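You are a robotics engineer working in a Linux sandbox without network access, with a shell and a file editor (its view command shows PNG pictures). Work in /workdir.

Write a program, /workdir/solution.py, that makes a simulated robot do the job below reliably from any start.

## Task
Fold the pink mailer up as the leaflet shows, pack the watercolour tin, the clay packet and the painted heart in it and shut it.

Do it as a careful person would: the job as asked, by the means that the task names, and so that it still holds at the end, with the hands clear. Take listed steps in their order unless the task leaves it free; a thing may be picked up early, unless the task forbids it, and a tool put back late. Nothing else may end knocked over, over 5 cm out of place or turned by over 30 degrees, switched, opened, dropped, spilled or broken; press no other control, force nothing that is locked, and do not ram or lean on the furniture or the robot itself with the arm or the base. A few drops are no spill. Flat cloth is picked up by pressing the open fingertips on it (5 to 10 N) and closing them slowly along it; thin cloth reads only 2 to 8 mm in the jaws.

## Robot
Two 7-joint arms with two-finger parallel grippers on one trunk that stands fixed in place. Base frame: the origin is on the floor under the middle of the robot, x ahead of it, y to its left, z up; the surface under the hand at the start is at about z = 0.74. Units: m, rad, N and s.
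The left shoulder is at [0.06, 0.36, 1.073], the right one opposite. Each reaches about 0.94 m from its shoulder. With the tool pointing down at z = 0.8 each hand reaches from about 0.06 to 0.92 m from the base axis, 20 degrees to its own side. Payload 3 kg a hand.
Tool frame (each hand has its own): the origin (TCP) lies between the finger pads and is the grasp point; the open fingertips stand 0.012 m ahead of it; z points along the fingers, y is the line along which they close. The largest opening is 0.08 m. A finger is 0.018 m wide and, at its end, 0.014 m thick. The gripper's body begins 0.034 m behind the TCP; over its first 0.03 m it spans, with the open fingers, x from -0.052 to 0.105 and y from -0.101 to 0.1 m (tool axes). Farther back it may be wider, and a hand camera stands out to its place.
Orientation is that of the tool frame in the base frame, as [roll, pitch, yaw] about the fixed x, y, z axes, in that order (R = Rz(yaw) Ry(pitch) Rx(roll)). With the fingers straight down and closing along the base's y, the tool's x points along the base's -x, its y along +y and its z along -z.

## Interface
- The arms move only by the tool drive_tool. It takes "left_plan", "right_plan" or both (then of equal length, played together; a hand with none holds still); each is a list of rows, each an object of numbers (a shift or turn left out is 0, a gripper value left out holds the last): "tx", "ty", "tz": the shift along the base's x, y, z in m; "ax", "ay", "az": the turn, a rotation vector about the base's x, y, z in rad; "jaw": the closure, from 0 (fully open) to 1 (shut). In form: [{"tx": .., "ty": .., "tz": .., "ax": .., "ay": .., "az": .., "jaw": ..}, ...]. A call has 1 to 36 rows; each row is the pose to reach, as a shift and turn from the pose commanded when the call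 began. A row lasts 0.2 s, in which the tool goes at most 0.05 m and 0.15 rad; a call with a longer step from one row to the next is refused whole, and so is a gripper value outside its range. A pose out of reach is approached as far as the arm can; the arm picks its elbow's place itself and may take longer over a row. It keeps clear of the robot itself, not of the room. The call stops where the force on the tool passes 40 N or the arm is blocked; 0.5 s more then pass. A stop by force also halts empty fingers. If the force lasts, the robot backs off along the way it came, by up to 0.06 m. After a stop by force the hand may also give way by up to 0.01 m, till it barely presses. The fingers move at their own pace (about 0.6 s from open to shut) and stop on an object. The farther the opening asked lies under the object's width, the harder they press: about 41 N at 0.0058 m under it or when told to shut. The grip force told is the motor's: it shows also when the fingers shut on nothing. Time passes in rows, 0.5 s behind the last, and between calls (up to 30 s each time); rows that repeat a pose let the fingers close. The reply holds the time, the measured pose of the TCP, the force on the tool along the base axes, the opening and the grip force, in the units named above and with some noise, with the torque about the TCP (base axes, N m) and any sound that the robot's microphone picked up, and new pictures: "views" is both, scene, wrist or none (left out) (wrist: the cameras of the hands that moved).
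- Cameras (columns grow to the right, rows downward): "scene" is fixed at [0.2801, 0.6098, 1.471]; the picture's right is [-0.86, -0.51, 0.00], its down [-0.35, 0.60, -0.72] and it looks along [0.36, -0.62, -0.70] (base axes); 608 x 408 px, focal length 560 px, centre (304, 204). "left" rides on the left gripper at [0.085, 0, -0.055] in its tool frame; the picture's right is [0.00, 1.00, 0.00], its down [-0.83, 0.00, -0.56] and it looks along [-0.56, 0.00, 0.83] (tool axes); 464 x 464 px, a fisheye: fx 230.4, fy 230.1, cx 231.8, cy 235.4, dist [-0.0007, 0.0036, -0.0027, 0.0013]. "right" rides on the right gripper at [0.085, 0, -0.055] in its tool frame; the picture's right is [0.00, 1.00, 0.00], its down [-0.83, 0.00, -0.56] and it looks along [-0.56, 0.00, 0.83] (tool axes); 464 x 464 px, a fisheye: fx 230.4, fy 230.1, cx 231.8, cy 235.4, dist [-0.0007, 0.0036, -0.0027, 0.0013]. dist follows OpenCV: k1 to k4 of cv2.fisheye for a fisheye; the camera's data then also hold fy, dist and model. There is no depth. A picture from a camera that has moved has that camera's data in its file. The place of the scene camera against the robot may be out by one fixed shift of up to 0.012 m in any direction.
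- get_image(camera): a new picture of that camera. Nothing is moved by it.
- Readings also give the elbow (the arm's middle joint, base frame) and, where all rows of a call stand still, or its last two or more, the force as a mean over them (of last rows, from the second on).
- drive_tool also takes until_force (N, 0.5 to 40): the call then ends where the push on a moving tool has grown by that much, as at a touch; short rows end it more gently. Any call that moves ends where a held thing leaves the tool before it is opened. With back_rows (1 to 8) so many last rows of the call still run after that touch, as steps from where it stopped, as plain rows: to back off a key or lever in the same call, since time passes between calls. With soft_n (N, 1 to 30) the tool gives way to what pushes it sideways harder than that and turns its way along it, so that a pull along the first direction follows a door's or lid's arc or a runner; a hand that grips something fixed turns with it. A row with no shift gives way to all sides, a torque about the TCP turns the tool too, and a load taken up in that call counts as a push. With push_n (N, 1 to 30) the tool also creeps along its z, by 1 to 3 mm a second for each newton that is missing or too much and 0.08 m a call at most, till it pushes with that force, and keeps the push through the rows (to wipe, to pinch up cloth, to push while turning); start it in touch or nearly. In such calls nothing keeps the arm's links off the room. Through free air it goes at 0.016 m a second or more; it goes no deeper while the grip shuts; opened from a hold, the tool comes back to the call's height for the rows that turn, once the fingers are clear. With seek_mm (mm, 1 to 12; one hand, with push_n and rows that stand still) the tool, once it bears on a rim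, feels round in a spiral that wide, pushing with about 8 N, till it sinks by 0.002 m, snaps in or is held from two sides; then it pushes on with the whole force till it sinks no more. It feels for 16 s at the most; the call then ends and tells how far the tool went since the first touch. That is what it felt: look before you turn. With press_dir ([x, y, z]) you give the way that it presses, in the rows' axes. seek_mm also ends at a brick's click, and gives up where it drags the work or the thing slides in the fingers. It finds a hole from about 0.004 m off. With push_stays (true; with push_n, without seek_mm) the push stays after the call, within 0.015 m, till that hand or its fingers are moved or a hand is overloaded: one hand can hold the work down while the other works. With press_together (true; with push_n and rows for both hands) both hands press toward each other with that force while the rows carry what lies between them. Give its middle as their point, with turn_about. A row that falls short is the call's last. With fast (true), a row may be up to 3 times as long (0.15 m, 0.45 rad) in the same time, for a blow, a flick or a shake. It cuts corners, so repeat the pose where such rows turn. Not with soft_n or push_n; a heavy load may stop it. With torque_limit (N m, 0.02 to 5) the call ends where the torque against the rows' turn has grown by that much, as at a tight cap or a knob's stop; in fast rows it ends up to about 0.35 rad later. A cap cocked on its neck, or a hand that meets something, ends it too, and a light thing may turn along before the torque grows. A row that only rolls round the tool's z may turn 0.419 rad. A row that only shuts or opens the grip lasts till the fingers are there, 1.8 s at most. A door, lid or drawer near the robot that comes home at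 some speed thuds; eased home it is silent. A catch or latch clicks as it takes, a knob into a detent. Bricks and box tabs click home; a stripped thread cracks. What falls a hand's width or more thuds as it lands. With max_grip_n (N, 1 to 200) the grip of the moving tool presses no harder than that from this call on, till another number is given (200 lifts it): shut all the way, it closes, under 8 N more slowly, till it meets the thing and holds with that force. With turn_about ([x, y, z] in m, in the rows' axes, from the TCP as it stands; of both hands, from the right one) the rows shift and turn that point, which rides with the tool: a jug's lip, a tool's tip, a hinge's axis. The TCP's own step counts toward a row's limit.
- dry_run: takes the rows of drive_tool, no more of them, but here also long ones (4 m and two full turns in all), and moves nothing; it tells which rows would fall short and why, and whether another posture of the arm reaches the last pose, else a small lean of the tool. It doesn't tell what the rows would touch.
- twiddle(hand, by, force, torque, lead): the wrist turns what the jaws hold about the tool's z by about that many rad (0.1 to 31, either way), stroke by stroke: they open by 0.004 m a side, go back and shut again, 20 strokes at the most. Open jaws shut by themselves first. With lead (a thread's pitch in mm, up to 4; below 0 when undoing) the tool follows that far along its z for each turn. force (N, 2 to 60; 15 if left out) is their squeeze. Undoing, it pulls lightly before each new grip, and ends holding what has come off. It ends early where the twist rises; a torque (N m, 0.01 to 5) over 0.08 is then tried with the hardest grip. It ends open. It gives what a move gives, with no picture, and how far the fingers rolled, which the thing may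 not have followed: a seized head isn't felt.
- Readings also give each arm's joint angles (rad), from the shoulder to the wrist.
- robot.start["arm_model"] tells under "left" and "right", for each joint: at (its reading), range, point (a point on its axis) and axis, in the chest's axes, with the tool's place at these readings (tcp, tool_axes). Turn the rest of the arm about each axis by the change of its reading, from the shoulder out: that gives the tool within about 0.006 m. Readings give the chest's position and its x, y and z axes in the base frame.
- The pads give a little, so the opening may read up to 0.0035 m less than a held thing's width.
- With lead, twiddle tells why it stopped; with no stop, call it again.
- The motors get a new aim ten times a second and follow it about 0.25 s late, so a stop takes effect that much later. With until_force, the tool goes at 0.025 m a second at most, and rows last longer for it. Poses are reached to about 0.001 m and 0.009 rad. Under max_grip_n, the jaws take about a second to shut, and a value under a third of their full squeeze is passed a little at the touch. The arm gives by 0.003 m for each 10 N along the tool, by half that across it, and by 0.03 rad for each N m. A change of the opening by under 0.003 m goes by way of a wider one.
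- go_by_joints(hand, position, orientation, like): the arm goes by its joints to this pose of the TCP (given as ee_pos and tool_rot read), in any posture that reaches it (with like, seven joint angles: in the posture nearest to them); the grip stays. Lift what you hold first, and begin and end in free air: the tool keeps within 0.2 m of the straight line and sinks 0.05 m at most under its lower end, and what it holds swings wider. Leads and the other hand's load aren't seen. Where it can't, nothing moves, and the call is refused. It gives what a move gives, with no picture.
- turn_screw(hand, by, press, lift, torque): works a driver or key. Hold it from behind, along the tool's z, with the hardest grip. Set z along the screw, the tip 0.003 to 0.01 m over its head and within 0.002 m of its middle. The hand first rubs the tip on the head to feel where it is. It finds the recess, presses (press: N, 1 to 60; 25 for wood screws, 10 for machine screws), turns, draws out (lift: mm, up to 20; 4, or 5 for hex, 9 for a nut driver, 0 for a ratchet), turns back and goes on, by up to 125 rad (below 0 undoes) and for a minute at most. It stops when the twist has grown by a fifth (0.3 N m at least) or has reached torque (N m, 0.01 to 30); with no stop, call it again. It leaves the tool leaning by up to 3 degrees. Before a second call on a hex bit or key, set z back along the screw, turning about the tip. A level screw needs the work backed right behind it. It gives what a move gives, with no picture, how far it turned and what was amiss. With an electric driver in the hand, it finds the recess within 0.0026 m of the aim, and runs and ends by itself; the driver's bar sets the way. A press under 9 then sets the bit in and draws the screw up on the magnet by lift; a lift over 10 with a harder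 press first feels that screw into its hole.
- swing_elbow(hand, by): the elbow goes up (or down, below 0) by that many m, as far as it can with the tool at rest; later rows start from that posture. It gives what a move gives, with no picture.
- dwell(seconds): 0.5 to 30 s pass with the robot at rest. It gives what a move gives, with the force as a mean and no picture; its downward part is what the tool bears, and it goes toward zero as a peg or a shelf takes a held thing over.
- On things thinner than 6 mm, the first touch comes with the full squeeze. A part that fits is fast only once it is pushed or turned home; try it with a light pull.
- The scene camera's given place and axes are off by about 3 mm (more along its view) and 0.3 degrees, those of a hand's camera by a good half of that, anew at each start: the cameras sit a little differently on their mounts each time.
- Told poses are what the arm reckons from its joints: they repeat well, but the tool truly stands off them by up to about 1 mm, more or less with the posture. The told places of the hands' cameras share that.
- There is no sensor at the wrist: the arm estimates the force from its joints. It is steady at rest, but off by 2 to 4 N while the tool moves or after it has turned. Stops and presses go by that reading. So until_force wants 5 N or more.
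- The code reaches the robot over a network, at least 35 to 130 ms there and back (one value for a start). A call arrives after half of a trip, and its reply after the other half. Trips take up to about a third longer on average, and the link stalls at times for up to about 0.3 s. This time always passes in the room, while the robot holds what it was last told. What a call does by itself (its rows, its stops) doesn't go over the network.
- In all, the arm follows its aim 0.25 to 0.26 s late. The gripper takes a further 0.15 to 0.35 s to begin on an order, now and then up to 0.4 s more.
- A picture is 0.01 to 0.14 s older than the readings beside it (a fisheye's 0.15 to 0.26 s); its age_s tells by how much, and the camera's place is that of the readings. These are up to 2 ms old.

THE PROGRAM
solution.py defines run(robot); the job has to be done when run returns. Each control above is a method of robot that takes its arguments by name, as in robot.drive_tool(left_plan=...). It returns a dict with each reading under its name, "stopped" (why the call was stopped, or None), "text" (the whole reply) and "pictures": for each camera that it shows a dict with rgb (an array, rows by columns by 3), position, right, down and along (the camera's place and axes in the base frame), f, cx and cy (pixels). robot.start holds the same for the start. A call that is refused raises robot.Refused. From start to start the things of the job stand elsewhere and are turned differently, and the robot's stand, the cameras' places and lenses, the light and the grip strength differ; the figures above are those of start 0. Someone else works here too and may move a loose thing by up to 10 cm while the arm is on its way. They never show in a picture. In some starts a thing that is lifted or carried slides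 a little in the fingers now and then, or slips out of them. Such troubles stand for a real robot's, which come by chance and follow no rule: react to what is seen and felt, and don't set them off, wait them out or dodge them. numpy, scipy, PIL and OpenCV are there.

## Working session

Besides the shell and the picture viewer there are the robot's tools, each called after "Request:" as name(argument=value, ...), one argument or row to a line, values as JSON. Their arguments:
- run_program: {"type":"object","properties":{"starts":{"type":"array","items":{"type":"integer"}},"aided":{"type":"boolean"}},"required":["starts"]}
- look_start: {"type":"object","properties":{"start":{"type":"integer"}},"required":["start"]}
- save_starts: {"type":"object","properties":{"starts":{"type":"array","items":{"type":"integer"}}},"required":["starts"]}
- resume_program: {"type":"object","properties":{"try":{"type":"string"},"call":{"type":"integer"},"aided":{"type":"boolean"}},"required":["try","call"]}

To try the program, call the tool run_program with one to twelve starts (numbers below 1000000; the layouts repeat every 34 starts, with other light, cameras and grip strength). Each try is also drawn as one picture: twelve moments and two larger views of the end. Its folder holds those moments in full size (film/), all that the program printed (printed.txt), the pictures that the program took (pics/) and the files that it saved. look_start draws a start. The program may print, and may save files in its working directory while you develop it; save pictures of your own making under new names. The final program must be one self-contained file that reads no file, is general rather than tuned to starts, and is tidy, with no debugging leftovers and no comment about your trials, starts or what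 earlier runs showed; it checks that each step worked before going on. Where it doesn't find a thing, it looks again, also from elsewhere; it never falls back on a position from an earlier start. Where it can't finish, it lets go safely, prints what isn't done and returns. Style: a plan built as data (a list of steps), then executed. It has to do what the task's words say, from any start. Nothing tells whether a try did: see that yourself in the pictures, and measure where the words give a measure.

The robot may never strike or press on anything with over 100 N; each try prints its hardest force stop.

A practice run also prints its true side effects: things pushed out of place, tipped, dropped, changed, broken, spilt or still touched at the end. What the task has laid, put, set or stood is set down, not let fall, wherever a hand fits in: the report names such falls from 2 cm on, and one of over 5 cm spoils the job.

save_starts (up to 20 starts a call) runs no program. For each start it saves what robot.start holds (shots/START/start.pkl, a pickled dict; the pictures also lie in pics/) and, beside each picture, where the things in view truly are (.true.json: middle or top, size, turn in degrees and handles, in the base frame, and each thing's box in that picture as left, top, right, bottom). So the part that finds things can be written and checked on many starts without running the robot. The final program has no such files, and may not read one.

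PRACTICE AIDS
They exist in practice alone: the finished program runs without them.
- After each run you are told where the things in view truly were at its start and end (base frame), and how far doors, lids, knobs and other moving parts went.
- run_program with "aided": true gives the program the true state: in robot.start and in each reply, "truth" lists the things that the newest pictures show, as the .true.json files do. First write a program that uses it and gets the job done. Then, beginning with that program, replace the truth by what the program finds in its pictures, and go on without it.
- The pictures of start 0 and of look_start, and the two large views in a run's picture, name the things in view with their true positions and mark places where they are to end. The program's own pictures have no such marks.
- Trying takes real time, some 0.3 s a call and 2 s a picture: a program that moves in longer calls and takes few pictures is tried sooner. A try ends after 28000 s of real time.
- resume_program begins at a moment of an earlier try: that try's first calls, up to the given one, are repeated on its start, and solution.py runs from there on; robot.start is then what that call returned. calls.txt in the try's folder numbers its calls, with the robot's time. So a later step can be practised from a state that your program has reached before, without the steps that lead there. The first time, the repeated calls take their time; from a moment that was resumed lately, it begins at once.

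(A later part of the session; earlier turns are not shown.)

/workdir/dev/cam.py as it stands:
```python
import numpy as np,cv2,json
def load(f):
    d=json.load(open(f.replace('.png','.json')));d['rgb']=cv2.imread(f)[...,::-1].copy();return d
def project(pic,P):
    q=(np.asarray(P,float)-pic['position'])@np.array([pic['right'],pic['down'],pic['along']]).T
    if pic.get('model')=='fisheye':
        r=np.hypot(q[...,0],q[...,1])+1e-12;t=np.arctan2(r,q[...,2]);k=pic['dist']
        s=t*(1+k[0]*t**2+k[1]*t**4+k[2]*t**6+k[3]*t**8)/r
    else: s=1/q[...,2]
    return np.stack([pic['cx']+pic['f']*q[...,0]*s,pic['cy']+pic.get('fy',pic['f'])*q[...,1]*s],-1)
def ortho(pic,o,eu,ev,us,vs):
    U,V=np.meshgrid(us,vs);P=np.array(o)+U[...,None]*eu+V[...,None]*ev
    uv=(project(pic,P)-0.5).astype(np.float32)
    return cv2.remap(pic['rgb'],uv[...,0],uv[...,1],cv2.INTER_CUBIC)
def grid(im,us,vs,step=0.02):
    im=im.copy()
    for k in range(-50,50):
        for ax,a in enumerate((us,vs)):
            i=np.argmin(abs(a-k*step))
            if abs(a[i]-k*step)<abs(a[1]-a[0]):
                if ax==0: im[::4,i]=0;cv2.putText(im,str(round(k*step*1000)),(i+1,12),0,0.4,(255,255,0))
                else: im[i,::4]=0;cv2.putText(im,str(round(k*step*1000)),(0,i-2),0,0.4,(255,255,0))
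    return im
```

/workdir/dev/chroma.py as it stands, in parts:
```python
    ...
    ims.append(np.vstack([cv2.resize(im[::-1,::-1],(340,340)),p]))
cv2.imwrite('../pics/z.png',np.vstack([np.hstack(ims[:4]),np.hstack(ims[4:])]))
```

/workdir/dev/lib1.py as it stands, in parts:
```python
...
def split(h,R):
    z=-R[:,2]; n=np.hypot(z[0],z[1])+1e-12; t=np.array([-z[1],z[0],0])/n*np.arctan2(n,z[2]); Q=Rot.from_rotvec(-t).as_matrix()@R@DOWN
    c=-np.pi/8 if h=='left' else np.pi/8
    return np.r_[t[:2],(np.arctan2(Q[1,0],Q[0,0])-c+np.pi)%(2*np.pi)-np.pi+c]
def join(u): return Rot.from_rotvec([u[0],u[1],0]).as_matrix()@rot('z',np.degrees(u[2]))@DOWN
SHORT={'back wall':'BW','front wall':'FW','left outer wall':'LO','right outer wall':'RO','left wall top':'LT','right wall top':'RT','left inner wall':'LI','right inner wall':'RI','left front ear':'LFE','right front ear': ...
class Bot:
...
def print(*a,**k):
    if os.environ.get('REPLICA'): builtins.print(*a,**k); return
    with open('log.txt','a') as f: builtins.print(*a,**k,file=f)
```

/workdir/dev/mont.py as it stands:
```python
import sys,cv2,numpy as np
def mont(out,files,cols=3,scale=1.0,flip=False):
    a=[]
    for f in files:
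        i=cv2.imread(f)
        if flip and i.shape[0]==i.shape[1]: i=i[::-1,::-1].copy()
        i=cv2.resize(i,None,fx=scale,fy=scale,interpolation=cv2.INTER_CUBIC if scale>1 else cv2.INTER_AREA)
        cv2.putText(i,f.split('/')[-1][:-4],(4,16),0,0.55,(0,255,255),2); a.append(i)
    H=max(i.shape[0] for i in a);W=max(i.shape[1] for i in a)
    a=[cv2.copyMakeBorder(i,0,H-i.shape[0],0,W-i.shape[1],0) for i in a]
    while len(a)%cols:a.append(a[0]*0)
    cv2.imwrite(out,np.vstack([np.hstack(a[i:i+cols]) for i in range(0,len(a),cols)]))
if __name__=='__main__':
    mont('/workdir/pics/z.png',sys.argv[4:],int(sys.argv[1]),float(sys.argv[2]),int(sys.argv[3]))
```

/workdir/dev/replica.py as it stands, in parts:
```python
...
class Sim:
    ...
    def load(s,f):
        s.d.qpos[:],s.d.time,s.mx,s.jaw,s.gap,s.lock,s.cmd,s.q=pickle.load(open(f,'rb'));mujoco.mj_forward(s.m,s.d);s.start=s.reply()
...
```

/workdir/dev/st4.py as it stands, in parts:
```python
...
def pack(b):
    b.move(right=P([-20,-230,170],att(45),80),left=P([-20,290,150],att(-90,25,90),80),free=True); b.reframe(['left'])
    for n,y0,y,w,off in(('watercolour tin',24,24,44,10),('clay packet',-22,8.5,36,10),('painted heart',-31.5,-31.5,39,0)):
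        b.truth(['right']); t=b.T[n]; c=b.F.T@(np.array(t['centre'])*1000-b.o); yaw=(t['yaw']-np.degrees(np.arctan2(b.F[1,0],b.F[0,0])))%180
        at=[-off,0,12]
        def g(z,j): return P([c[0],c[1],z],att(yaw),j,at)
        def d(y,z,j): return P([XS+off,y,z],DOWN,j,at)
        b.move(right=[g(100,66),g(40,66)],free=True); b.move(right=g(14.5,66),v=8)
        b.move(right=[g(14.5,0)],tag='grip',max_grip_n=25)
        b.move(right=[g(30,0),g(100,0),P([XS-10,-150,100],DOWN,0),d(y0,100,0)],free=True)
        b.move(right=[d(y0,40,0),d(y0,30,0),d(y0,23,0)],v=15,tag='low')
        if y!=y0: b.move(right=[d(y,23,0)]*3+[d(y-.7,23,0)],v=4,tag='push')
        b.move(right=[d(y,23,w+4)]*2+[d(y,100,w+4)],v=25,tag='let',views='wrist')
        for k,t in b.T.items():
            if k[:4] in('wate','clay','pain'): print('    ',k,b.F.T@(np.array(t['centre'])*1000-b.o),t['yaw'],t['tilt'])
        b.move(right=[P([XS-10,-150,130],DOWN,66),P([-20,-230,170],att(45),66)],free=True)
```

View /workdir/pics/z.png

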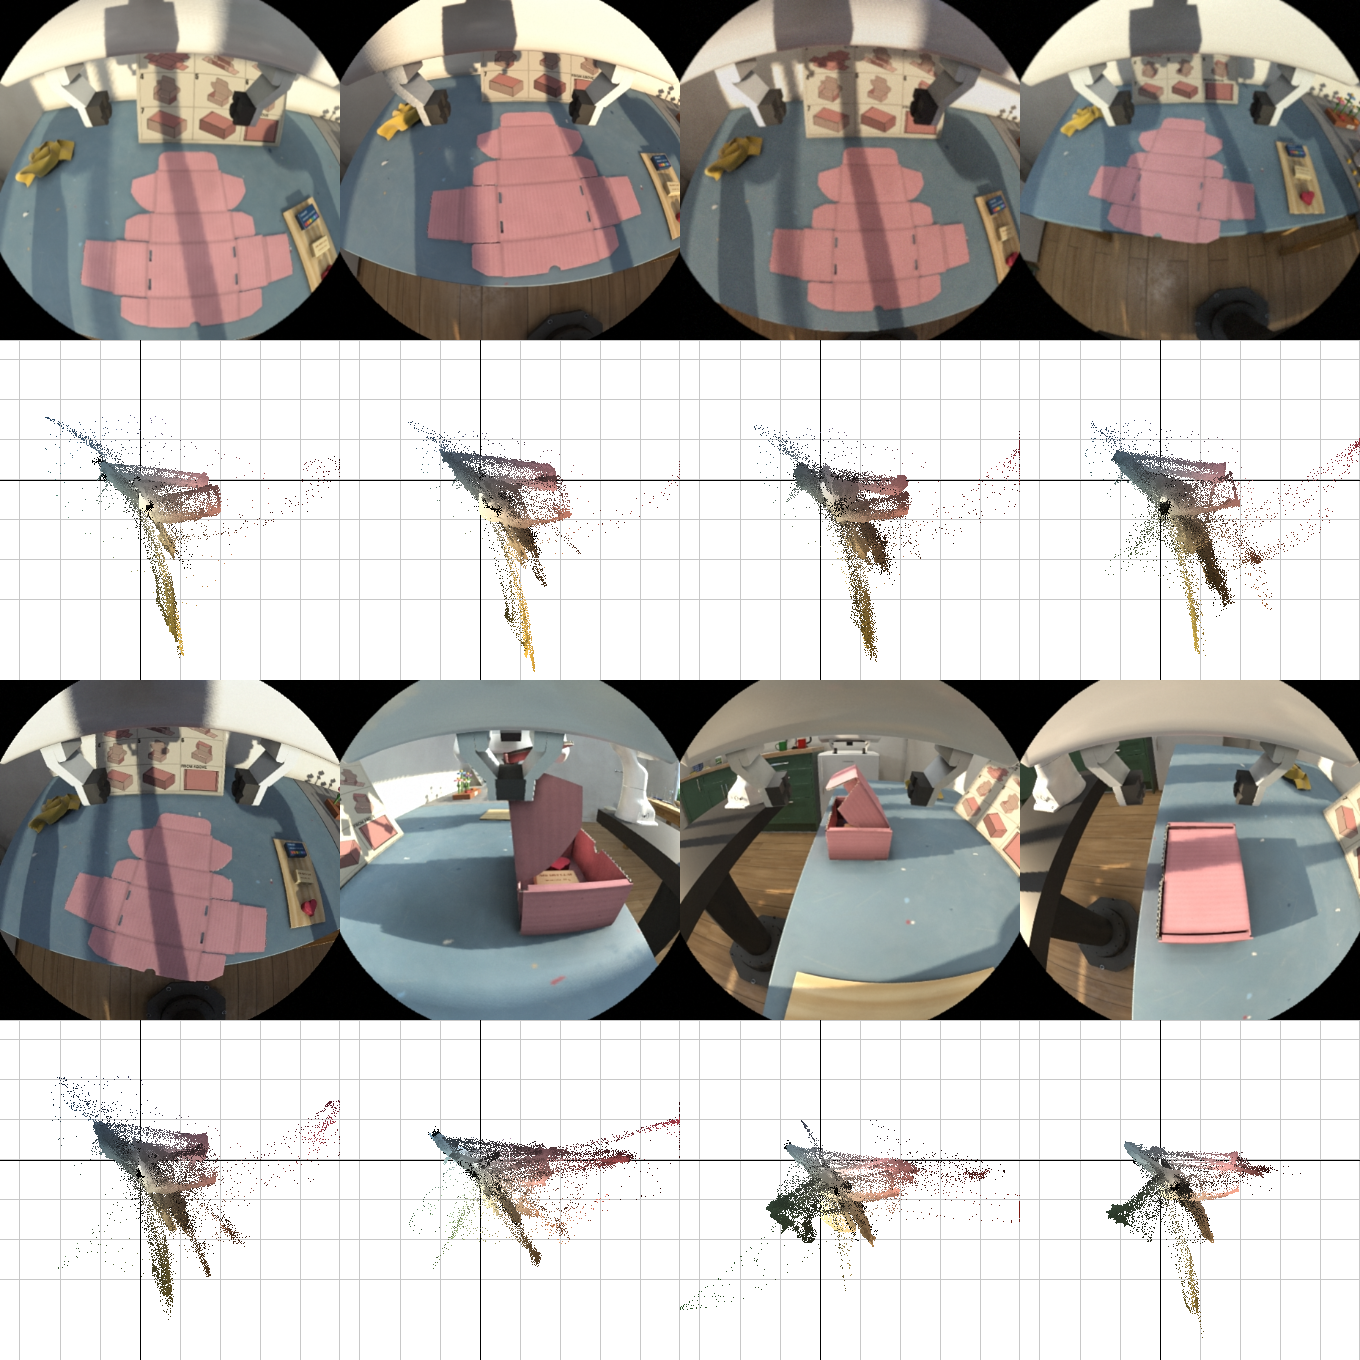

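```bash
mkdir -p /workdir/src; cd /workdir/src; cat > a_head.py <<'E'
"""Folds the pink mailer, packs the three gifts in it and shuts it.

Lengths are mm and angles degrees. Room coordinates are the base frame's, with z counted from the table top.
Mailer coordinates have their origin under the middle of its floor, x toward its lid and y to the left.
"""
import cv2
import numpy as np
from scipy.spatial.transform import Rotation

TABLE = np.array([0.0, 0.0, 740.0])
SIDE = {'left': 1, 'right': -1}
OTHER = {'left': 'right', 'right': 'left'}


class Trouble(Exception):
    """A step did not work."""


def require(condition, complaint):
    if not condition:
        raise Trouble(complaint)


def sind(a):
    return np.sin(np.radians(a))


def cosd(a):
    return np.cos(np.radians(a))


def turn(axis, angle):
    return cv2.Rodrigues(np.radians(angle) * np.array(axis, float))[0]


X, Y, Z = np.eye(3)


E
cat > b_vision.py <<'E'
# ---------------------------------------------------------------- the mailer's shape

def blank_panels():
    """name: (parent, point on the hinge, hinge axis, outline on the flat blank)"""
    def mirrored(half):
        return half + [(x, -y) for x, y in half[::-1]]

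    panels = {
        'floor': (None, (0, 0), Z, mirrored([(-54, 88), (54, 88)])),
        'front': ('floor', (-54, 0), Y, mirrored([(-106, 4), (-110, 9), (-116.5, 11), (-116.5, 85), (-54, 85)])),
        'back': ('floor', (54, 0), -Y, mirrored([(54, 85), (117, 85)])),
        'lid': ('back', (117, 0), -Y, mirrored([(117, 77), (222, 77)])),
        'tuck': ('lid', (222, 0), -Y, mirrored([(222, 71), (264, 71), (275, 66), (280, 55)])),
    }
    ear = [(56.5, 85), (56.5, 131), (60, 134.5), (99, 134.5), (113, 110), (115, 85)]
    sided = {
        'front ear': ('front', 85, [(-x, y) for x, y in ear]),
        'back ear': ('back', 85, ear),
        'wing': ('lid', 77, [(119.5, 77), (130, 100), (150, 118), (166, 130), (198, 130), (216, 77)]),
        'outer': ('floor', 88.2, [(-54, 88.2), (54, 88.2), (54, 151.2), (-54, 151.2)]),
        'top': ('{} outer', 151.2, [(-51, 151.2), (51, 151.2), (51, 158.1), (-51, 158.1)]),
        'inner': ('{} top', 158.1, [(-51, 158.1), (51, 158.1), (48.5, 220), (-48.5, 220)]),
    }
    for side, s in SIDE.items():
        for name, (parent, hinge, outline) in sided.items():
            panels[f'{side} {name}'] = (parent.format(side), (0, s * hinge), s * X, [(x, s * y) for x, y in outline])
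    return panels


def rim_points(outline, spacing=6):
    corners = np.array(outline, float)
    runs = [np.linspace(a, b, int(np.linalg.norm(b - a) / spacing) + 1, endpoint=False)
            for a, b in zip(corners, np.roll(corners, -1, 0))]
    return np.pad(np.concatenate(runs), ((0, 0), (0, 1)))


PANELS = blank_panels()
RIMS = {name: rim_points(panel[3]) for name, panel in PANELS.items()}
HALF_CARD = 1.5
PLACE = ('x', 'y', 'floor')


def panel_poses(shape):
    """A shape holds the floor's x, y and turn ('floor') and the angle of every other panel's hinge."""
    poses = {None: (np.eye(3), np.array([shape['x'], shape['y'], HALF_CARD]))}
    for name, (parent, pivot, axis, _) in PANELS.items():
        R, t = poses[parent]
        folded = R @ turn(axis, shape[name])
        poses[name] = (folded, t + (R - folded)[:, :2] @ pivot)
    return poses


def faces(shape, eye):
    """The rim of each panel's face that is turned to the eye."""
    poses = panel_poses(shape)
    rims = []
    for name, rim in RIMS.items():
        R, t = poses[name]
        rims.append(rim @ R.T + t + R[:, 2] * np.clip((eye - t) @ R[:, 2] / 10, -HALF_CARD, HALF_CARD))
    return rims


# ---------------------------------------------------------------- seeing

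def sample(image, pixels, outside=0):
    pixels = pixels.astype(np.float32)
    return cv2.remap(image, pixels[..., 0], pixels[..., 1], cv2.INTER_LINEAR, borderValue=outside)


class View:
    """One picture, its camera, and which of its pixels are pink or may be hidden by the robot."""

    def __init__(self, picture, robot_balls=()):
        self.picture = picture
        self.eye = np.array(picture['position']) * 1000 - TABLE
        self.axes = np.array([picture['right'], picture['down'], picture['along']])
        self.rgb = cv2.GaussianBlur(np.asarray(picture['rgb'], np.float32), (0, 0), 0.7)
        red, green, blue = np.log(self.rgb + 4).transpose(2, 0, 1)
        self.warm = red - blue
        self.magenta = red - green + 0.75 * (blue - green)
        self.pink = np.clip((self.magenta - 0.01) / 0.24, 0, 1)
        rows, cols = np.indices(self.pink.shape)
        hidden = np.uint8(np.hypot(cols - picture['cx'], rows - picture['cy']) > 1.08 * picture['f'])
        ring = np.array([[cosd(a), sind(a)] for a in range(0, 360, 20)])
        for centre, radius in robot_balls:
            sight = centre - self.eye
            distance = np.linalg.norm(sight)
            if sight @ self.axes[2] > 0 and distance > 1.1 * radius:
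                across = np.linalg.svd(sight[None])[2][1:] * radius / np.sqrt(1 - (radius / distance) ** 2)
                cv2.fillPoly(hidden, [np.int32(self.project(centre + ring @ across))], 1)
        self.clear = np.float32(1 - hidden)
        self.vote = np.where(self.pink > 0.5, 1, -self.clear).astype(np.float32)

    def project(self, points):
        picture = self.picture
        q = (points - self.eye) @ self.axes.T
        radius = np.hypot(q[..., 0], q[..., 1]) + 1e-9
        angle = np.arctan2(radius, q[..., 2])
        scale = angle * np.polyval([*picture['dist'][::-1], 1], np.minimum(angle, 1.6) ** 2) / radius
        return q[..., :2] * scale[..., None] * [picture['f'], picture['fy']] + [picture['cx'] - 0.5, picture['cy'] - 0.5]

    def outline(self, shape):
        rims = faces(shape, self.eye)
        return np.split(self.project(np.concatenate(rims)), np.cumsum([len(r) for r in rims])[:-1])

    def cover(self, polygons):
        mask = np.zeros(self.pink.shape, np.uint8)
        for polygon in polygons:
            cv2.fillPoly(mask, [np.int32(polygon * 16)], 1, shift=4)
        return mask

    def overlap(self, shape):
        """Pink pixels less other pixels under the shape."""
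        mask = self.cover(self.outline(shape))
        return cv2.mean(self.vote, mask)[0] * cv2.countNonZero(mask)

    def midpoints(self, shape):
        return np.concatenate([(p + np.roll(p, -1, 0)) / 2 for p in self.outline(shape)])

    def edge_offsets(self, shape, reach):
        """For the rim pieces on the silhouette: index, outward normal, pixels to where the pink ends (or nan)."""
        polygons = self.outline(shape)
        mask = np.float32(self.cover(polygons))
        run = np.concatenate([np.roll(p, -1, 0) - p for p in polygons])
        middle = np.concatenate(polygons) + run / 2
        normal = run[:, ::-1] * [1, -1] / (np.linalg.norm(run, axis=1, keepdims=True) + 1e-9)
        normal *= np.concatenate([[np.sign(cv2.contourArea(np.float32(p), True))] * len(p) for p in polygons])[:, None]

        def along(image, steps):
            return sample(image, middle[:, None] + normal[:, None] * np.array(steps)[:, None])

        index = np.flatnonzero((along(mask, [2, 4, 6]).max(1) < 0.5) & (along(self.clear, [-3, 0, 3]).min(1) > 0.5))
        steps = np.arange(-reach - 3, reach + 3.1, 0.5)
        windows = np.lib.stride_tricks.sliding_window_view(along(self.pink, steps), 13, axis=1)[index]
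        drop = windows[..., :6].mean(2) - windows[..., 7:].mean(2)
        best = np.argmax(drop - 0.2 * np.abs(steps[6:-6]) / reach, axis=1)
        each = np.arange(len(index))
        offset = steps[6:-6][best] + 4.5 * (windows[each, best, 2:-2].mean(1) - 0.5)
        return index, normal[index], np.where(drop[each, best] > 0.45, offset, np.nan)

    def from_above(self, image, xs, ys, height=0.0):
        grid = np.stack(np.meshgrid(xs, ys, [height], indexing='ij'), -1)[:, :, 0]
        return sample(image, self.project(grid))


def refine(views, guess, spread, reaches=(14, 10, 7, 5, 3, 3)):
    """Fits the shape's silhouette to the pink edges; also gives the share of the silhouette that agrees."""
    keys = list(spread)
    shape = dict(guess)
    stiffness = np.array([spread[k] for k in keys], float) ** -2
    agreement = 0
    for reach in reaches:
        slopes, offsets = [], []
        for view in views:
            index, normal, offset = view.edge_offsets(shape, reach)
            here = view.midpoints(shape)[index]
            moved = [view.midpoints({**shape, k: shape[k] + 0.2})[index] for k in keys]
            slopes.append(np.stack([((m - here) * normal).sum(1) / 0.2 for m in moved], 1))
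            offsets.append(offset)
        slopes, offsets = np.concatenate(slopes), np.nan_to_num(np.concatenate(offsets), nan=1e3)
        agreement = np.sum(np.abs(offsets) < 2.5) / max(len(offsets), 40)
        weight = 0.15 / (1 + (offsets / (0.6 * reach)) ** 2) ** 2
        pull = stiffness * [guess[k] - shape[k] for k in keys]
        step = np.linalg.solve((slopes.T * weight) @ slopes + np.diag(stiffness), (slopes.T * weight) @ offsets + pull)
        shape.update({k: shape[k] + d for k, d in zip(keys, step)})
    return shape, agreement


def find_blank(views):
    """Where the flat blank lies, searched over the whole table."""
    cell = 4
    xs, ys = np.arange(50, 1150, cell), np.arange(-600, 900, cell)
    votes = sum(view.from_above(view.vote, xs, ys, 3) for view in views)
    best = (-np.inf, None)
    for angle in range(-60, 61, 4):
        shape = {**dict.fromkeys(PANELS, 0.0), 'x': 300, 'y': 300, 'floor': angle}
        stencil = np.zeros((600 // cell, 600 // cell), np.float32)
        for rim in faces(shape, 1000 * Z):
            cv2.fillPoly(stencil, [np.int32(np.round(rim[:, 1::-1] / cell))], 1)
        _, score, _, (col, row) = cv2.minMaxLoc(cv2.matchTemplate(votes, stencil, cv2.TM_CCORR))
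        if score > best[0]:
            best = (score, {**shape, 'x': xs[row] + 300.0, 'y': ys[col] + 300.0})
    return best[1]


def find_table_edge(views, shape):
    """The x at which the warm floor gives way to the blue table, on both sides of the blank; None if unseen."""
    xs = np.arange(shape['x'] - 330, shape['x'], 1.0)
    found = []
    for view in views:
        ys = shape['y'] + np.arange(-250, 251, 10.0)
        warm = view.from_above(np.clip(view.warm, -0.1, 0.3), xs, ys)
        plain = view.from_above(view.clear * (view.pink < 0.5), xs, ys)
        for column, ok in zip(warm.T, plain.T):
            drop = np.convolve(column, np.repeat([-0.1, 0.1], 10), 'valid') * (np.convolve(ok, np.ones(20), 'valid') > 19.5)
            if drop.max() > 0.25:
                found.append(xs[drop.argmax()] + 9.5)
    return np.median(found) if len(found) >= 8 else None


E
cat > /workdir/dev/tv.py <<'E'
import pickle,json,time
for f in('a_head','b_vision'): exec(open(f'/workdir/src/{f}.py').read())
np.set_printoptions(precision=1,suppress=True)
E=[]
for s in range(34):
    st=pickle.load(open(f'/workdir/shots/{s}/start.pkl','rb')); T={t['name']:t for c in('left','right','scene') for t in json.load(open(f'/workdir/shots/{s}/pics/000_{c}.true.json'))['things']}
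    t0=time.time(); V=[View(st['pictures']['left'])]; g=find_blank(V); sh,q=refine(V,g,dict(x=20,y=20,floor=10)); m=T['pink mailer']
    e=np.array([sh['x']-m['centre'][0]*1000,sh['y']-m['centre'][1]*1000,sh['floor']-m['yaw']-90]);E.append(e)
    print(s,m['centre'],m['yaw']+90,e,round(q,2),find_table_edge(V,sh),find_table_edge([View(st['pictures']['right'])],sh),T['gift board']['centre'][:2],round(time.time()-t0,1))
print(np.mean(E,0),np.std(E,0))
E
python /workdir/dev/tv.py
```

```text
0 [0.563, 0.075, 0.741] 0.0 [-1.  -0.6  0. ] 0.99 397.5265169427321 397.5265169427321 [0.55, -0.301] 0.4
1 [0.643, 0.204, 0.741] -1.0 [2.5 2.6 0.1] 0.98 499.0039693192997 499.0039693192997 [0.65, -0.186] 0.2
2 [0.567, 0.205, 0.741] -4.0 [-0.5 -0.1 -0.4] 0.97 449.01389364155625 None [0.598, -0.216] 0.2
3 [0.529, 0.211, 0.741] 5.0 [-2.7 -2.1 -0.6] 0.99 396.7965109988718 None [0.545, -0.179] 0.2
4 [0.563, 0.075, 0.741] 0.0 [-2.1  1.3  0.1] 0.99 396.42267398803165 398.42267398803165 [0.567, -0.254] 0.2
5 [0.608, 0.107, 0.741] 2.0 [ 1.   0.2 -0.4] 0.93 495.5284610418015 496.5284610418015 [0.65, -0.31] 0.2
6 [0.622, 0.159, 0.741] 7.0 [-3.4 -1.   0.6] 0.99 495.1395876222326 500.1395876222326 [0.651, -0.216] 0.2
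7 [0.611, 0.209, 0.741] -2.0 [-4.  -2.5 -0.3] 0.96 493.52313280594103 488.52313280594103 [0.642, -0.199] 0.2Traceback (most recent call last):
  File "/workdir/dev/tv.py", line 9, in <module>
    print(s,m['centre'],m['yaw']+90,e,round(q,2),find_table_edge(V,sh),find_table_edge([View(st['pictures']['right'])],sh),T['gift board']['centre'][:2],round(time.time()-t0,1))
                                                                                                                           ~^^^^^^^^^^^^^^
KeyError: 'gift board'
```

```bash
cd /workdir/dev; sed -i "s/T\['gift board'\]\['centre'\]/T.get('gift board',T['watercolour tin'])['centre']/; s/find_table_edge(V,sh),find_table_edge(\[View(st\['pictures'\]\['right'\])\],sh)/int(find_table_edge(V+[View(st['pictures']['right'])],sh) or 0)/" tv.py; python tv.py | tail -27
```

```text
8 [0.563, 0.125, 0.741] 0.0 [-0.9  0.6  0.2] 1.0 398 [0.639, -0.167] 0.2
9 [0.528, 0.169, 0.741] -3.0 [-1.8 -4.1  0.6] 0.98 396 [0.566, -0.192] 0.2
10 [0.638, 0.253, 0.741] 4.0 [-1.3  2.2  0.4] 0.96 498 [0.652, -0.116] 0.3
11 [0.575, 0.171, 0.741] -5.0 [-3.3  2.2 -0.6] 0.99 444 [0.611, -0.215] 0.2
12 [0.563, 0.175, 0.741] 0.0 [-0.3 -1.3  0.1] 0.99 398 [0.567, -0.158] 0.3
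13 [0.561, 0.107, 0.741] 4.0 [-1.7  2.   0.2] 0.95 445 [0.701, -0.244] 0.2
14 [0.524, 0.156, 0.741] 7.0 [0.  1.3 0.6] 0.99 398 [0.546, -0.211] 0.3
15 [0.51, 0.267, 0.741] 11.0 [-2.5  2.1 -0.1] 0.97 396 [0.544, -0.129] 0.2
16 [0.563, 0.225, 0.741] 0.0 [-0.1 -0.5  0.1] 0.99 399 [0.64, -0.101] 0.3
17 [0.555, 0.164, 0.741] 11.0 [0.2 4.4 0.4] 0.98 449 [0.622, -0.193] 0.4
18 [0.513, 0.275, 0.741] 0.0 [-2.7 -0.1  0.1] 1.0 346 [0.5, -0.091] 0.2
19 [0.639, 0.205, 0.741] -1.0 [ 2.3 -1.4 -0.4] 1.0 496 [0.658, -0.19] 0.3
20 [0.613, 0.275, 0.741] 0.0 [ 0.1 -1.6  0. ] 0.99 448 [0.601, -0.113] 0.3
21 [0.59, 0.201, 0.741] 2.0 [-1.3  1.4 -0.1] 0.98 447 [0.594, -0.153] 0.3
22 [0.523, 0.32, 0.741] 9.0 [-0.8  0.   0.1] 1.0 396 [0.64, -0.05] 0.2
23 [0.553, 0.262, 0.741] 6.0 [ 0.8  2.9 -0.1] 0.99 451 [0.597, -0.127] 0.3
24 [0.613, 0.125, 0.741] 0.0 [-5.7  1.3  0. ] 0.88 447 [0.692, -0.228] 0.3
25 [0.628, 0.253, 0.741] -4.0 [-3.8 -1.4 -0.4] 0.99 494 [0.653, -0.147] 0.2
26 [0.58, 0.197, 0.741] 0.0 [-2.2  1.2  0.1] 0.99 446 [0.598, -0.134] 0.2
27 [0.563, 0.175, 0.741] 0.0 [-0.7  0.2 -0.1] 1.0 398 [0.553, -0.161] 0.2
28 [0.587, 0.201, 0.741] 2.0 [-0.5 -0.1  0.4] 0.99 445 [0.613, -0.139] 0.4
29 [0.584, 0.213, 0.741] 4.0 [-2.6 -1.5  0.1] 0.99 446 [0.601, -0.182] 0.2
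30 [0.556, 0.313, 0.741] -8.0 [-2.2 -2.8  0.1] 1.0 442 [0.6, -0.08] 0.2
31 [0.504, 0.108, 0.741] -12.0 [-5.1 -1.7  0.3] 0.92 392 [0.651, -0.26] 0.2
32 [0.563, 0.158, 0.741] -5.0 [0.2 0.6 0.4] 0.94 450 [0.609, -0.221] 0.1
33 [0.639, 0.203, 0.741] -1.0 [-2.2 -1.9  0.6] 0.99 495 [0.656, -0.212] 0.2
[-1.4  0.1  0.1] [1.8 1.8 0.3]
```

```bash
cd /workdir/runs; for r in 019 023 032; do echo == $r; cat ${r}_start0/log.txt | uniq | sed 's/ | \([lr]\) e\[[^]]*\]/ \1/g' | tr -s ' ' | awk '/^ T/{printf "%s",$0;next}{printf "\n%s",$0}' | cut -c1-170; done; for r in 019 032 036; do stat -c '%w %y' ${r}_start0 ${r}_start0/log.txt; done
```

```text
== 019

 frame [563. 75.] 0.0
touch t=4.5 l F[-3 0 5] g0.0 r F[-3 -2 6] g0.0
shift t=8.2 l F[ 0 -1 0] g0.0 r F[1 0 3] g0.0 T [-70 0 0 0 0] 
 frame [492.7 74.7] 0.0
hold[-1. -0. 6.] t=18.7 l F[-8 1 14] g80.0
hold[-4. 1. 13.] t=19.6 l F[-5 0 16] g80.0
b28 t=29.4 r F[-3 -1 -2] g0.0 T [ 5 -1 22 0 24] BW=24 FW=6
bA t=32.1 r F[-1 -3 -2] g0.0 T [32 -1 50 0 65] BW=65 FW=4 T [32 -1 50 0 65] 
b0 t=35.3 r F[ 4 -2 0] g0.0 T [ 6 -1 24 0 26] BW=26 FW=1
free t=38.4 l F[-4 -1 0] g80.0 T [ 5 -1 24 0 26] 
hold[-2. 2. 7.] t=42.9 l F[-9 2 15] g80.0 T BW=24
hold[-4. 2. 15.] t=43.8 l F[-8 2 22] g80.0
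 frame [491.8 74. ] 0.6
f35 t=47.0 r F[-3 -4 -4] g0.0 T FW=30
f85 t=50.0 r F[-3 -3 -3] g0.0 T FW=88
f rel t=51.8 r F[ 2 -3 -1] g0.0 T FW=42
hold[-3. 2. 8.] t=61.9 r F[-1 -2 16] g79.4
hold[-3. 1. 16.] t=63.0 r F[-3 -5 24] g79.4
 frame [491. 74.4] 0.6
fw90 t=68.8 l F[-7 0 -2] g0.0 T [ 1 0 4 -1 0] FW=89 RO=-3 RT=1 RI=2
fw125 t=70.8 l F[-8 0 0] g0.0 T [ 3 0 2 -1 0] FW=123 RO=-2
fwA t=72.3 l F[-11 2 6] g0.0 T [ 3 1 0 -1 0] FW=138 RO=-0 RT=-0 RI=1 LFE=-3 RFE=-3 T [ 3 1 0 -1 0] 
fw rel t=86.6 l F[-4 -1 0] g0.0 T [ 3 0 0 -1 0] FW=83 LFE=-1 RFE=-1 T [ 3 1 0 -1 0] 
 frame [494. 74.5] 0.0
behind t=91.8 l F[-1 0 1] g0.0
bw45 t=93.5 l F[1 1 1] g0.0 T BW=41 LID=4
bw90 t=96.1 l F[ 0 0 -1] g0.0 T BW=82 LID=10 TK=3
bw143 t=99.0 l F[0 0 0] g0.0 T BW=135
bw rel t=114.7 l F[-1 1 0] g0.0 T BW=78 LBE=-1 RBE=-1 LID=1 TK=2
 frame [492.8 74.5] 0.6
at ear t=120.0 l F[-3 0 0] g0.0
e30 t=122.1 l F[-5 1 0] g0.0 T [ 0 -1 4 -1 2] FW=85 RO=1 LFE=28 T [ 0 -1 4 -1 2] 
e70 t=124.2 l F[-4 1 0] g0.0 T [ 0 -1 4 -1 2] FW=83 LFE=69
 !! e138 ['stopped in row 13 (right hand): the force on the tool passed its limit at 40 N (the readings are from after the stop); the commanded pose is now the measured o
e138 t=127.4 l F[-1 -2 1] g0.0 T [ 5 -23 0 0 0] FW=86 RO=0 LFE=87 T [ 6 -23 0 -1 0] LFE=85
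e rel t=137.5 l F[-3 0 0] g0.0 T [ 6 -23 0 -1 0] LFE=64 T [ 6 -23 0 -1 0] 
at ear t=139.9 l F[-4 -1 0] g0.0 T [ 6 -23 0 -1 0] 
e30 t=142.0 l F[-3 -1 0] g0.0 T [ 6 -23 0 -1 0] 
e70 t=144.0 l F[-3 -1 0] g0.0 T [ 6 -23 0 -1 0] BW=76
e138 t=147.3 l F[-2 0 1] g0.0 T [ 6 -23 0 -1 0] 
e rel t=157.3 l F[-3 -1 0] g0.0 T [ 6 -23 0 -1 0] 
hold[-3. -0. 8.] t=161.6 l F[-9 -1 20] g79.6 T [ 6 -23 0 -1 0] 
hold[-6. -0. 19.] t=162.4 l F[-2 -1 16] g79.6 T [ 6 -23 0 -1 0] 
 frame [499.3 51.7] 0.6
at ear t=167.3 r F[ 1 -2 -1] g0.0 T FW=81
e30 t=169.2 r F[ 0 -1 -5] g0.0 T [1 0 4 0 2] LO=2 RFE=29 T [1 0 4 0 2] 
e70 t=171.3 r F[ 0 -3 -2] g0.0 T [2 0 4 0 3] FW=83 RFE=67
e138 t=174.6 r F[ 0 -1 1] g0.0 T [2 0 0 0 0] FW=75 LO=-0 RFE=139 T [2 0 0 0 0] 
e rel t=184.7 r F[ 1 1 -3] g0.0 T RFE=81
at ear t=186.9 r F[ 2 -2 -2] g0.0
e30 t=188.9 r F[ 5 -3 -2] g0.0 T [ 0 0 4 -1 3] BW=83 LO=3 RBE=26 T [ 0 0 4 -1 3] 
e70 t=191.0 r F[ 3 -3 -2] g0.0 T [ 0 0 8 -1 4] BW=74 RBE=65 RW=1
e138 t=194.1 r F[-1 -3 -1] g0.0 T BW=68 FW=72 LO=0 LBE=-0 RBE=131
e rel t=204.2 r F[ 1 0 -2] g0.0 T RBE=77
== 023
 T [-70 0 0 0 0] BW=78 FW=83 RBE=-1 LID=1 TK=2
 frame [492.8 74.5] 0.6
at ear t=121.8 l F[ 1 1 -2] g76.6 T LBE=-1
e30 t=123.3 l F[ 2 2 -1] g40.6 T BW=81 LBE=33
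e70 t=124.8 l F[ 2 2 -2] g23.0 T LBE=69
e rel t=126.0 l F[ 1 0 -2] g46.0 T LBE=33
at ear t=128.0 l F[ 3 0 -1] g76.0
e30 t=129.4 l F[ 2 2 -2] g41.0 T LFE=31
e70 t=130.9 l F[ 2 1 -1] g23.3 T LFE=69
e rel t=132.2 l F[ 3 1 -1] g46.3 T LFE=32 LBE=31
at two t=133.8 l F[ 0 1 -2] g80.0
e100 t=136.8 l F[1 4 1] g36.2 T FW=80 LFE=105 LBE=104
e130 t=138.3 l F[ 2 3 -1] g28.2 T BW=76 LFE=129 LBE=128
e rel t=148.9 l F[ 0 0 -1] g28.2 T LFE=76 LBE=76
hold[-2. -0. 8.] t=158.7 l F[-5 -1 15] g79.9
hold[-2. -0. 16.] t=159.7 l F[-6 0 18] g79.9
 frame [492.7 74.7] 0.6
at ear t=170.2 r F[-4 0 1] g75.5
e30 t=171.6 r F[-2 -1 1] g40.8 T RBE=30
e70 t=173.1 r F[-3 -3 0] g22.9 T RBE=68
e rel t=174.4 r F[-4 3 1] g45.8 T RBE=32
at ear t=176.2 r F[-4 -2 0] g76.0 T FW=78
e30 t=177.7 r F[-4 -1 -1] g41.3 T RFE=32
e70 t=179.1 r F[-7 -2 1] g23.4 T RFE=69
e rel t=180.4 r F[-2 2 2] g46.4 T RFE=32
at two t=181.8 r F[-4 1 0] g80.0
e100 t=184.9 r F[-2 -4 -2] g36.0 T FW=80 RFE=102 RBE=101
e130 t=186.0 r F[-4 -4 -1] g28.1 T RFE=128 RBE=125
e rel t=196.4 r F[-4 1 0] g28.0 T RFE=75 RBE=74
 frame [493. 74.7] 0.6
 !! touch ['stopped in row 4 (left hand): the force on the tool passed its limit at 40 N (the readings are from after the stop); the commanded pose is now the measured on
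== 032
 T RO=90 RT=81 RI=98 LFE=75 RFE=90 LBE=75
 frame [496. 76.] 1.7
pinch t=275.8 r F[2 0 0] g2.8 T BW=91 FW=86 LID=2
upright t=277.1 r F[ 2 -2 2] g2.8 T FW=87
 frame [496.1 76. ] 1.7
rolled t=281.6 l F[1 0 0] g0.0 r F[ 3 -3 -2] g2.8 T [ 0 -2 14 0 7] RBE=90
down t=284.3 r F[ 0 -3 3] g2.8 T LO=8 LT=6 LI=5
s75 t=287.2 l F[ 3 2 -1] g0.0 T BW=86 LO=65 LT=16 LI=8 LFE=86 LBE=86
s rel t=291.9 l F[0 0 0] g0.0 T LO=28 LT=8 LI=1 LFE=77 LBE=76
s90 t=295.2 l F[0 0 1] g0.0 T LO=83 LT=13 LI=5 LFE=89 LBE=88
o130 t=298.3 l F[-1 0 2] g60.6 T LO=90 LT=36 LI=12 LFE=90 LBE=90
o150 t=300.2 l F[-3 0 1] g62.4 T LT=60 LI=10
v55 t=303.3 l F[0 0 3] g32.0 T LT=96 LI=48
v73 t=305.1 l F[ 1 -1 4] g23.4 T LI=64
n13 t=306.5 l F[ 0 -3 4] g14.9 T LO=89 LT=76 LI=94
rock t=308.8 l F[-1 1 4] g9.0 T LT=73 LI=107
 !! seat ['heard: click, click']
seat t=311.5 l F[-1 2 10] g9.5 T LT=83 LI=97
out t=314.8 l F[0 1 0] g40.6
 frame [496. 75.7] 1.7
at t=323.7 r F[ 0 -2 0] g65.9
grip t=325.8 r F[ 2 -3 0] g43.4
lift t=327.8 r F[ 3 -2 -3] g43.4
 !! over ['stopped in row 17 (left hand): the force on the tool passed its limit at 40 N (the readings are from after the stop) (hand on the other arm); the commanded pos
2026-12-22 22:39:42.636932721 +0000 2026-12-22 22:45:13.128917879 +0000
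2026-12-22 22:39:43.980932661 +0000 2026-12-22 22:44:56.137450204 +0000
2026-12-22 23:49:56.432743484 +0000 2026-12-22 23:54:11.424732033 +0000
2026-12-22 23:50:40.776741493 +0000 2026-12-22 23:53:36.052733622 +0000
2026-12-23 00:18:47.388665749 +0000 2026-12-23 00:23:17.504653619 +0000
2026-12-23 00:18:52.172665534 +0000 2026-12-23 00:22:35.795297193 +0000
```

```bash
cd /workdir/runs; ls 023_start0/pics 026_start0/pics| grep -v json | tr '\n' ' '; cd ../dev; python mont.py 3 1 1 $(ls ../runs/023_start0/pics/*t.png | tail -4) $(ls ../runs/026_start0/pics/*t.png | head -2)
```

```text
023_start0/pics: 072_scene.png 079_left.png 085_left.png 090_left.png 094_left.png 103_right.png 110_right.png 116_right.png 120_right.png 124_right.png 130_left.png 132_scene.png 133_left.png 134_right.png  026_start0/pics: 130_left.png 133_left.png 134_left.png 135_left.png 135_right.png 138_left.png 139_right.png 140_right.png 141_right.png 143_right.png 144_right.png 145_right.png 146_right.png 146_scene.png 147_right.png 148_right.png 149_right.png 150_right.png 151_right.png 152_scene.png 153_left.png 154_right.png 
```

View /workdir/pics/z.png

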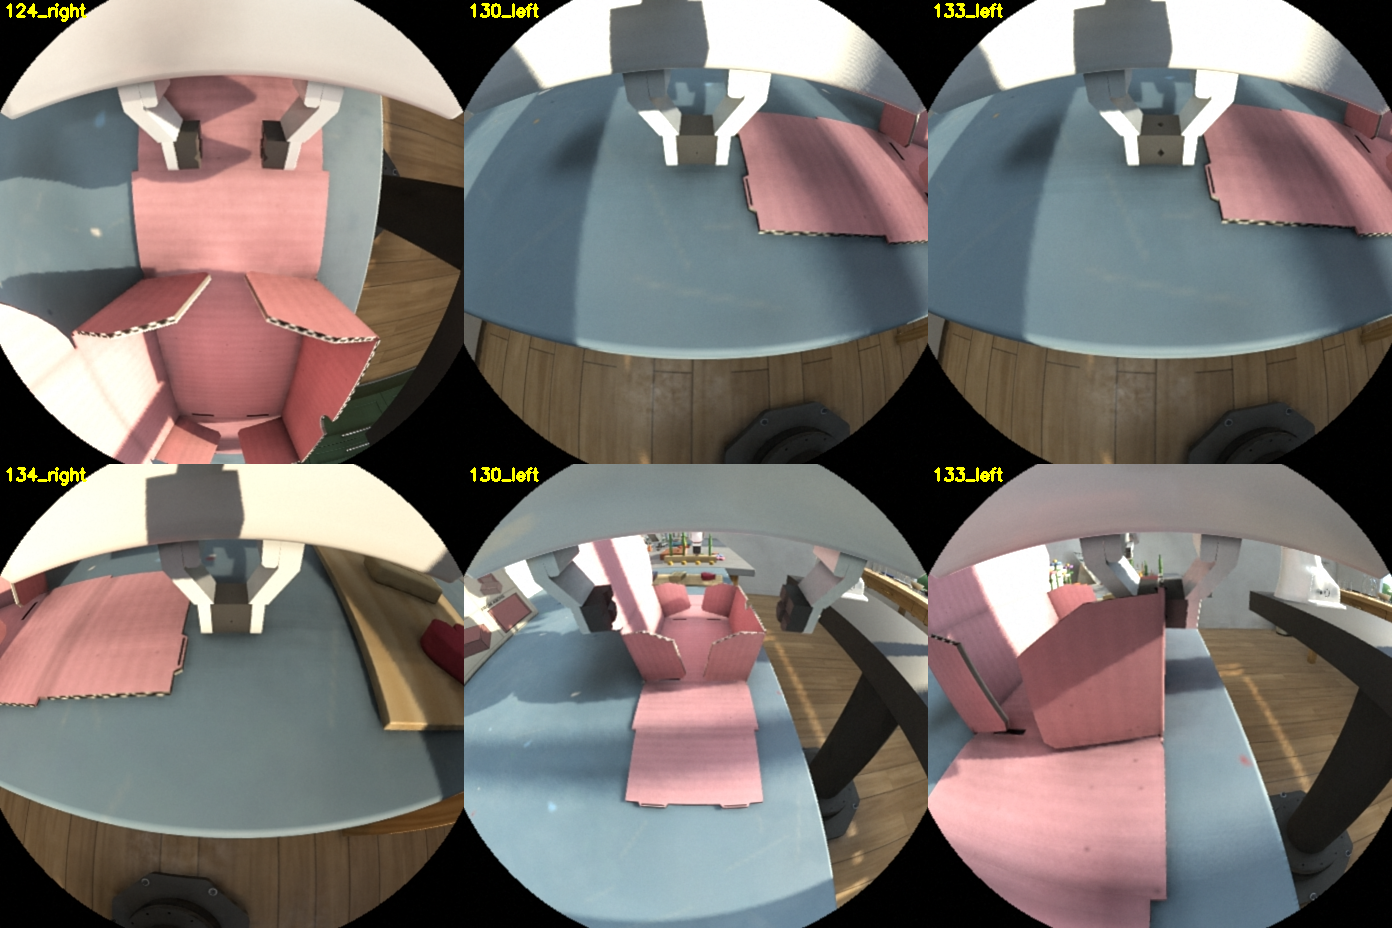

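```bash
cd /workdir/dev; cat > g1.py <<'E'
import pickle,json,time,glob
for f in('a_head','b_vision'): exec(open(f'/workdir/src/{f}.py').read())
ims=[]
for s in range(34):
    st=pickle.load(open(f'/workdir/shots/{s}/start.pkl','rb')); T={t['name']:t for c in('left','right','scene') for t in json.load(open(f'/workdir/shots/{s}/pics/000_{c}.true.json'))['things']}
    v=View(st['pictures']['right']); 
    if 'clay packet' not in T: continue
    c=np.array(T['clay packet']['centre'])*1000; im=v.from_above(v.picture['rgb'],c[0]+np.arange(170,-170,-1.),c[1]+np.arange(90,-90,-1.),18)[...,::-1].copy()
    cv2.putText(im,str(s),(2,14),0,.5,(0,255,255)); ims.append((np.linalg.norm(v.eye-c+TABLE),im))
ims=[i for _,i in sorted(ims,key=lambda x:x[0])][:24]
cv2.imwrite('../pics/z.png',np.vstack([np.hstack(ims[i:i+8]) for i in(0,8,16)]))
E
python g1.py; ls ../runs/034_start0/pics | grep png | tr '\n' ' '
```

```text
201_left.png 202_left.png 203_left.png 204_left.png 206_right.png 208_right.png 209_right.png 210_right.png 212_left.png 213_right.png 220_right.png 222_right.png 230_right.png 232_right.png 239_right.png 241_scene.png 242_left.png 
```

View /workdir/pics/z.png

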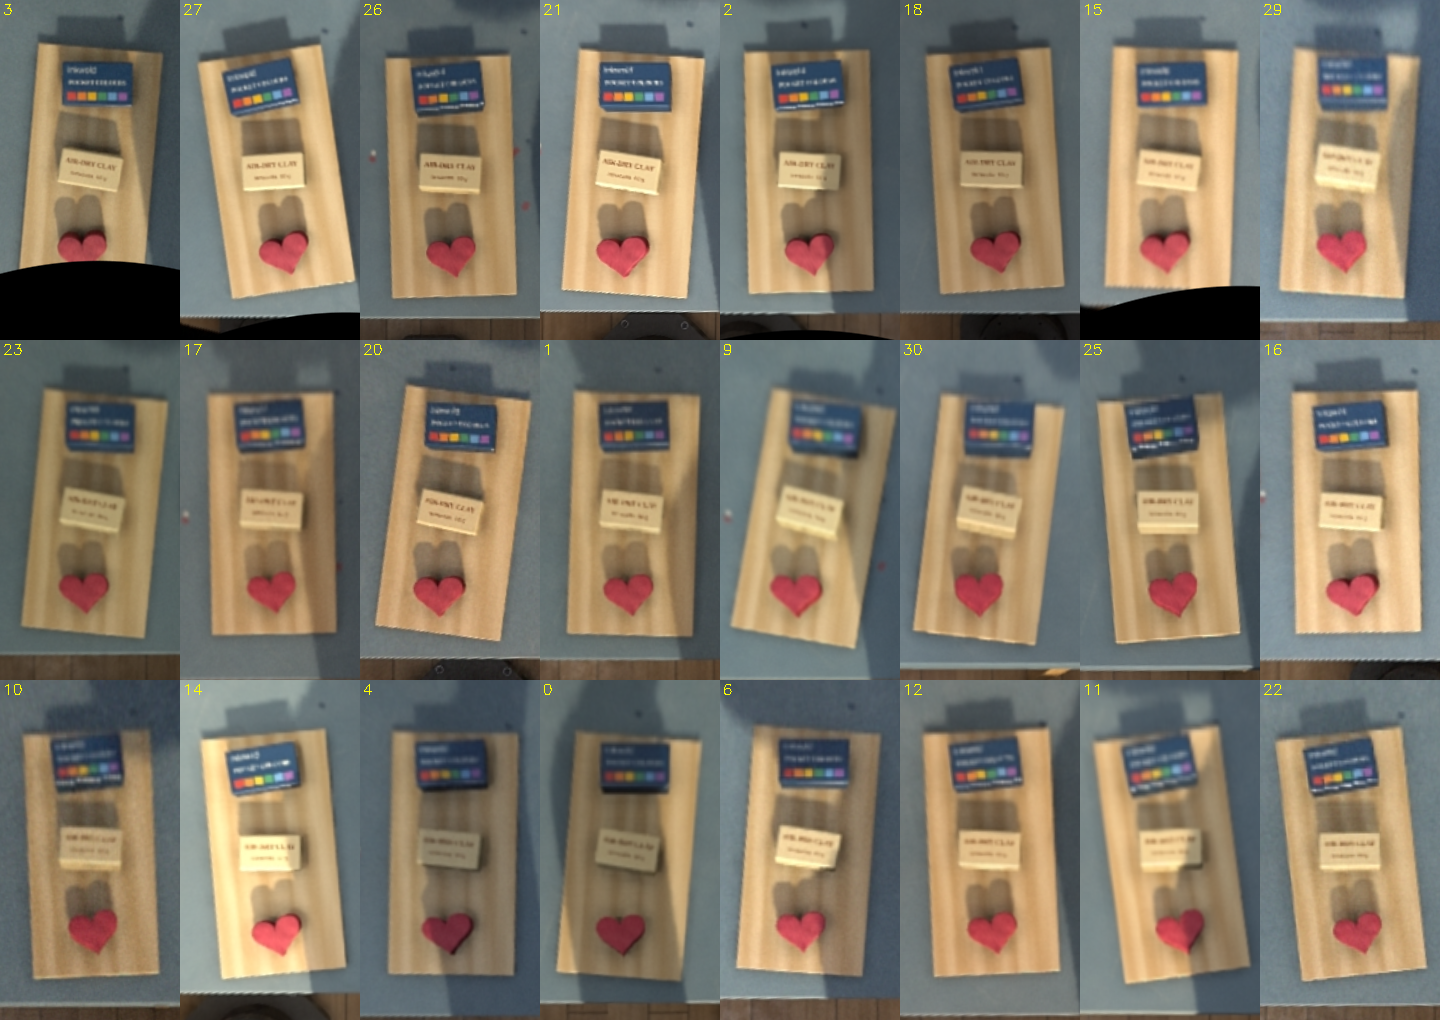

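```bash
cd /workdir/dev; cat > g2.py <<'E'
import cam
for f in('a_head','b_vision'): exec(open(f'/workdir/src/{f}.py').read())
ims=[]
for f,c,a in(('213',(635,-308),-1),('222',(550,-301),-10),('232',(465,-294),5)):
    v=View(cam.load(f'../runs/034_start0/pics/{f}_right.png'))
    u=np.arange(45,-45,-.2); G=np.stack(np.meshgrid(u,u,[22],indexing='ij'),-1)[:,:,0]@turn(Z,a).T+[*c,0]
    im=sample(v.picture['rgb'],v.project(G))[...,::-1].copy(); im[25::50,::5]=0; im[::5,25::50]=0; ims.append(im)
B=[cv2.resize(cv2.imread(f'../runs/034_start0/pics/{f}.png')[::-1,::-1],(450,450)) for f in('213_right','239_right','242_left')]
cv2.imwrite('../pics/z.png',np.vstack([np.hstack(ims),np.hstack(B)]))
E
python g2.py
```

```text
(no output)
```

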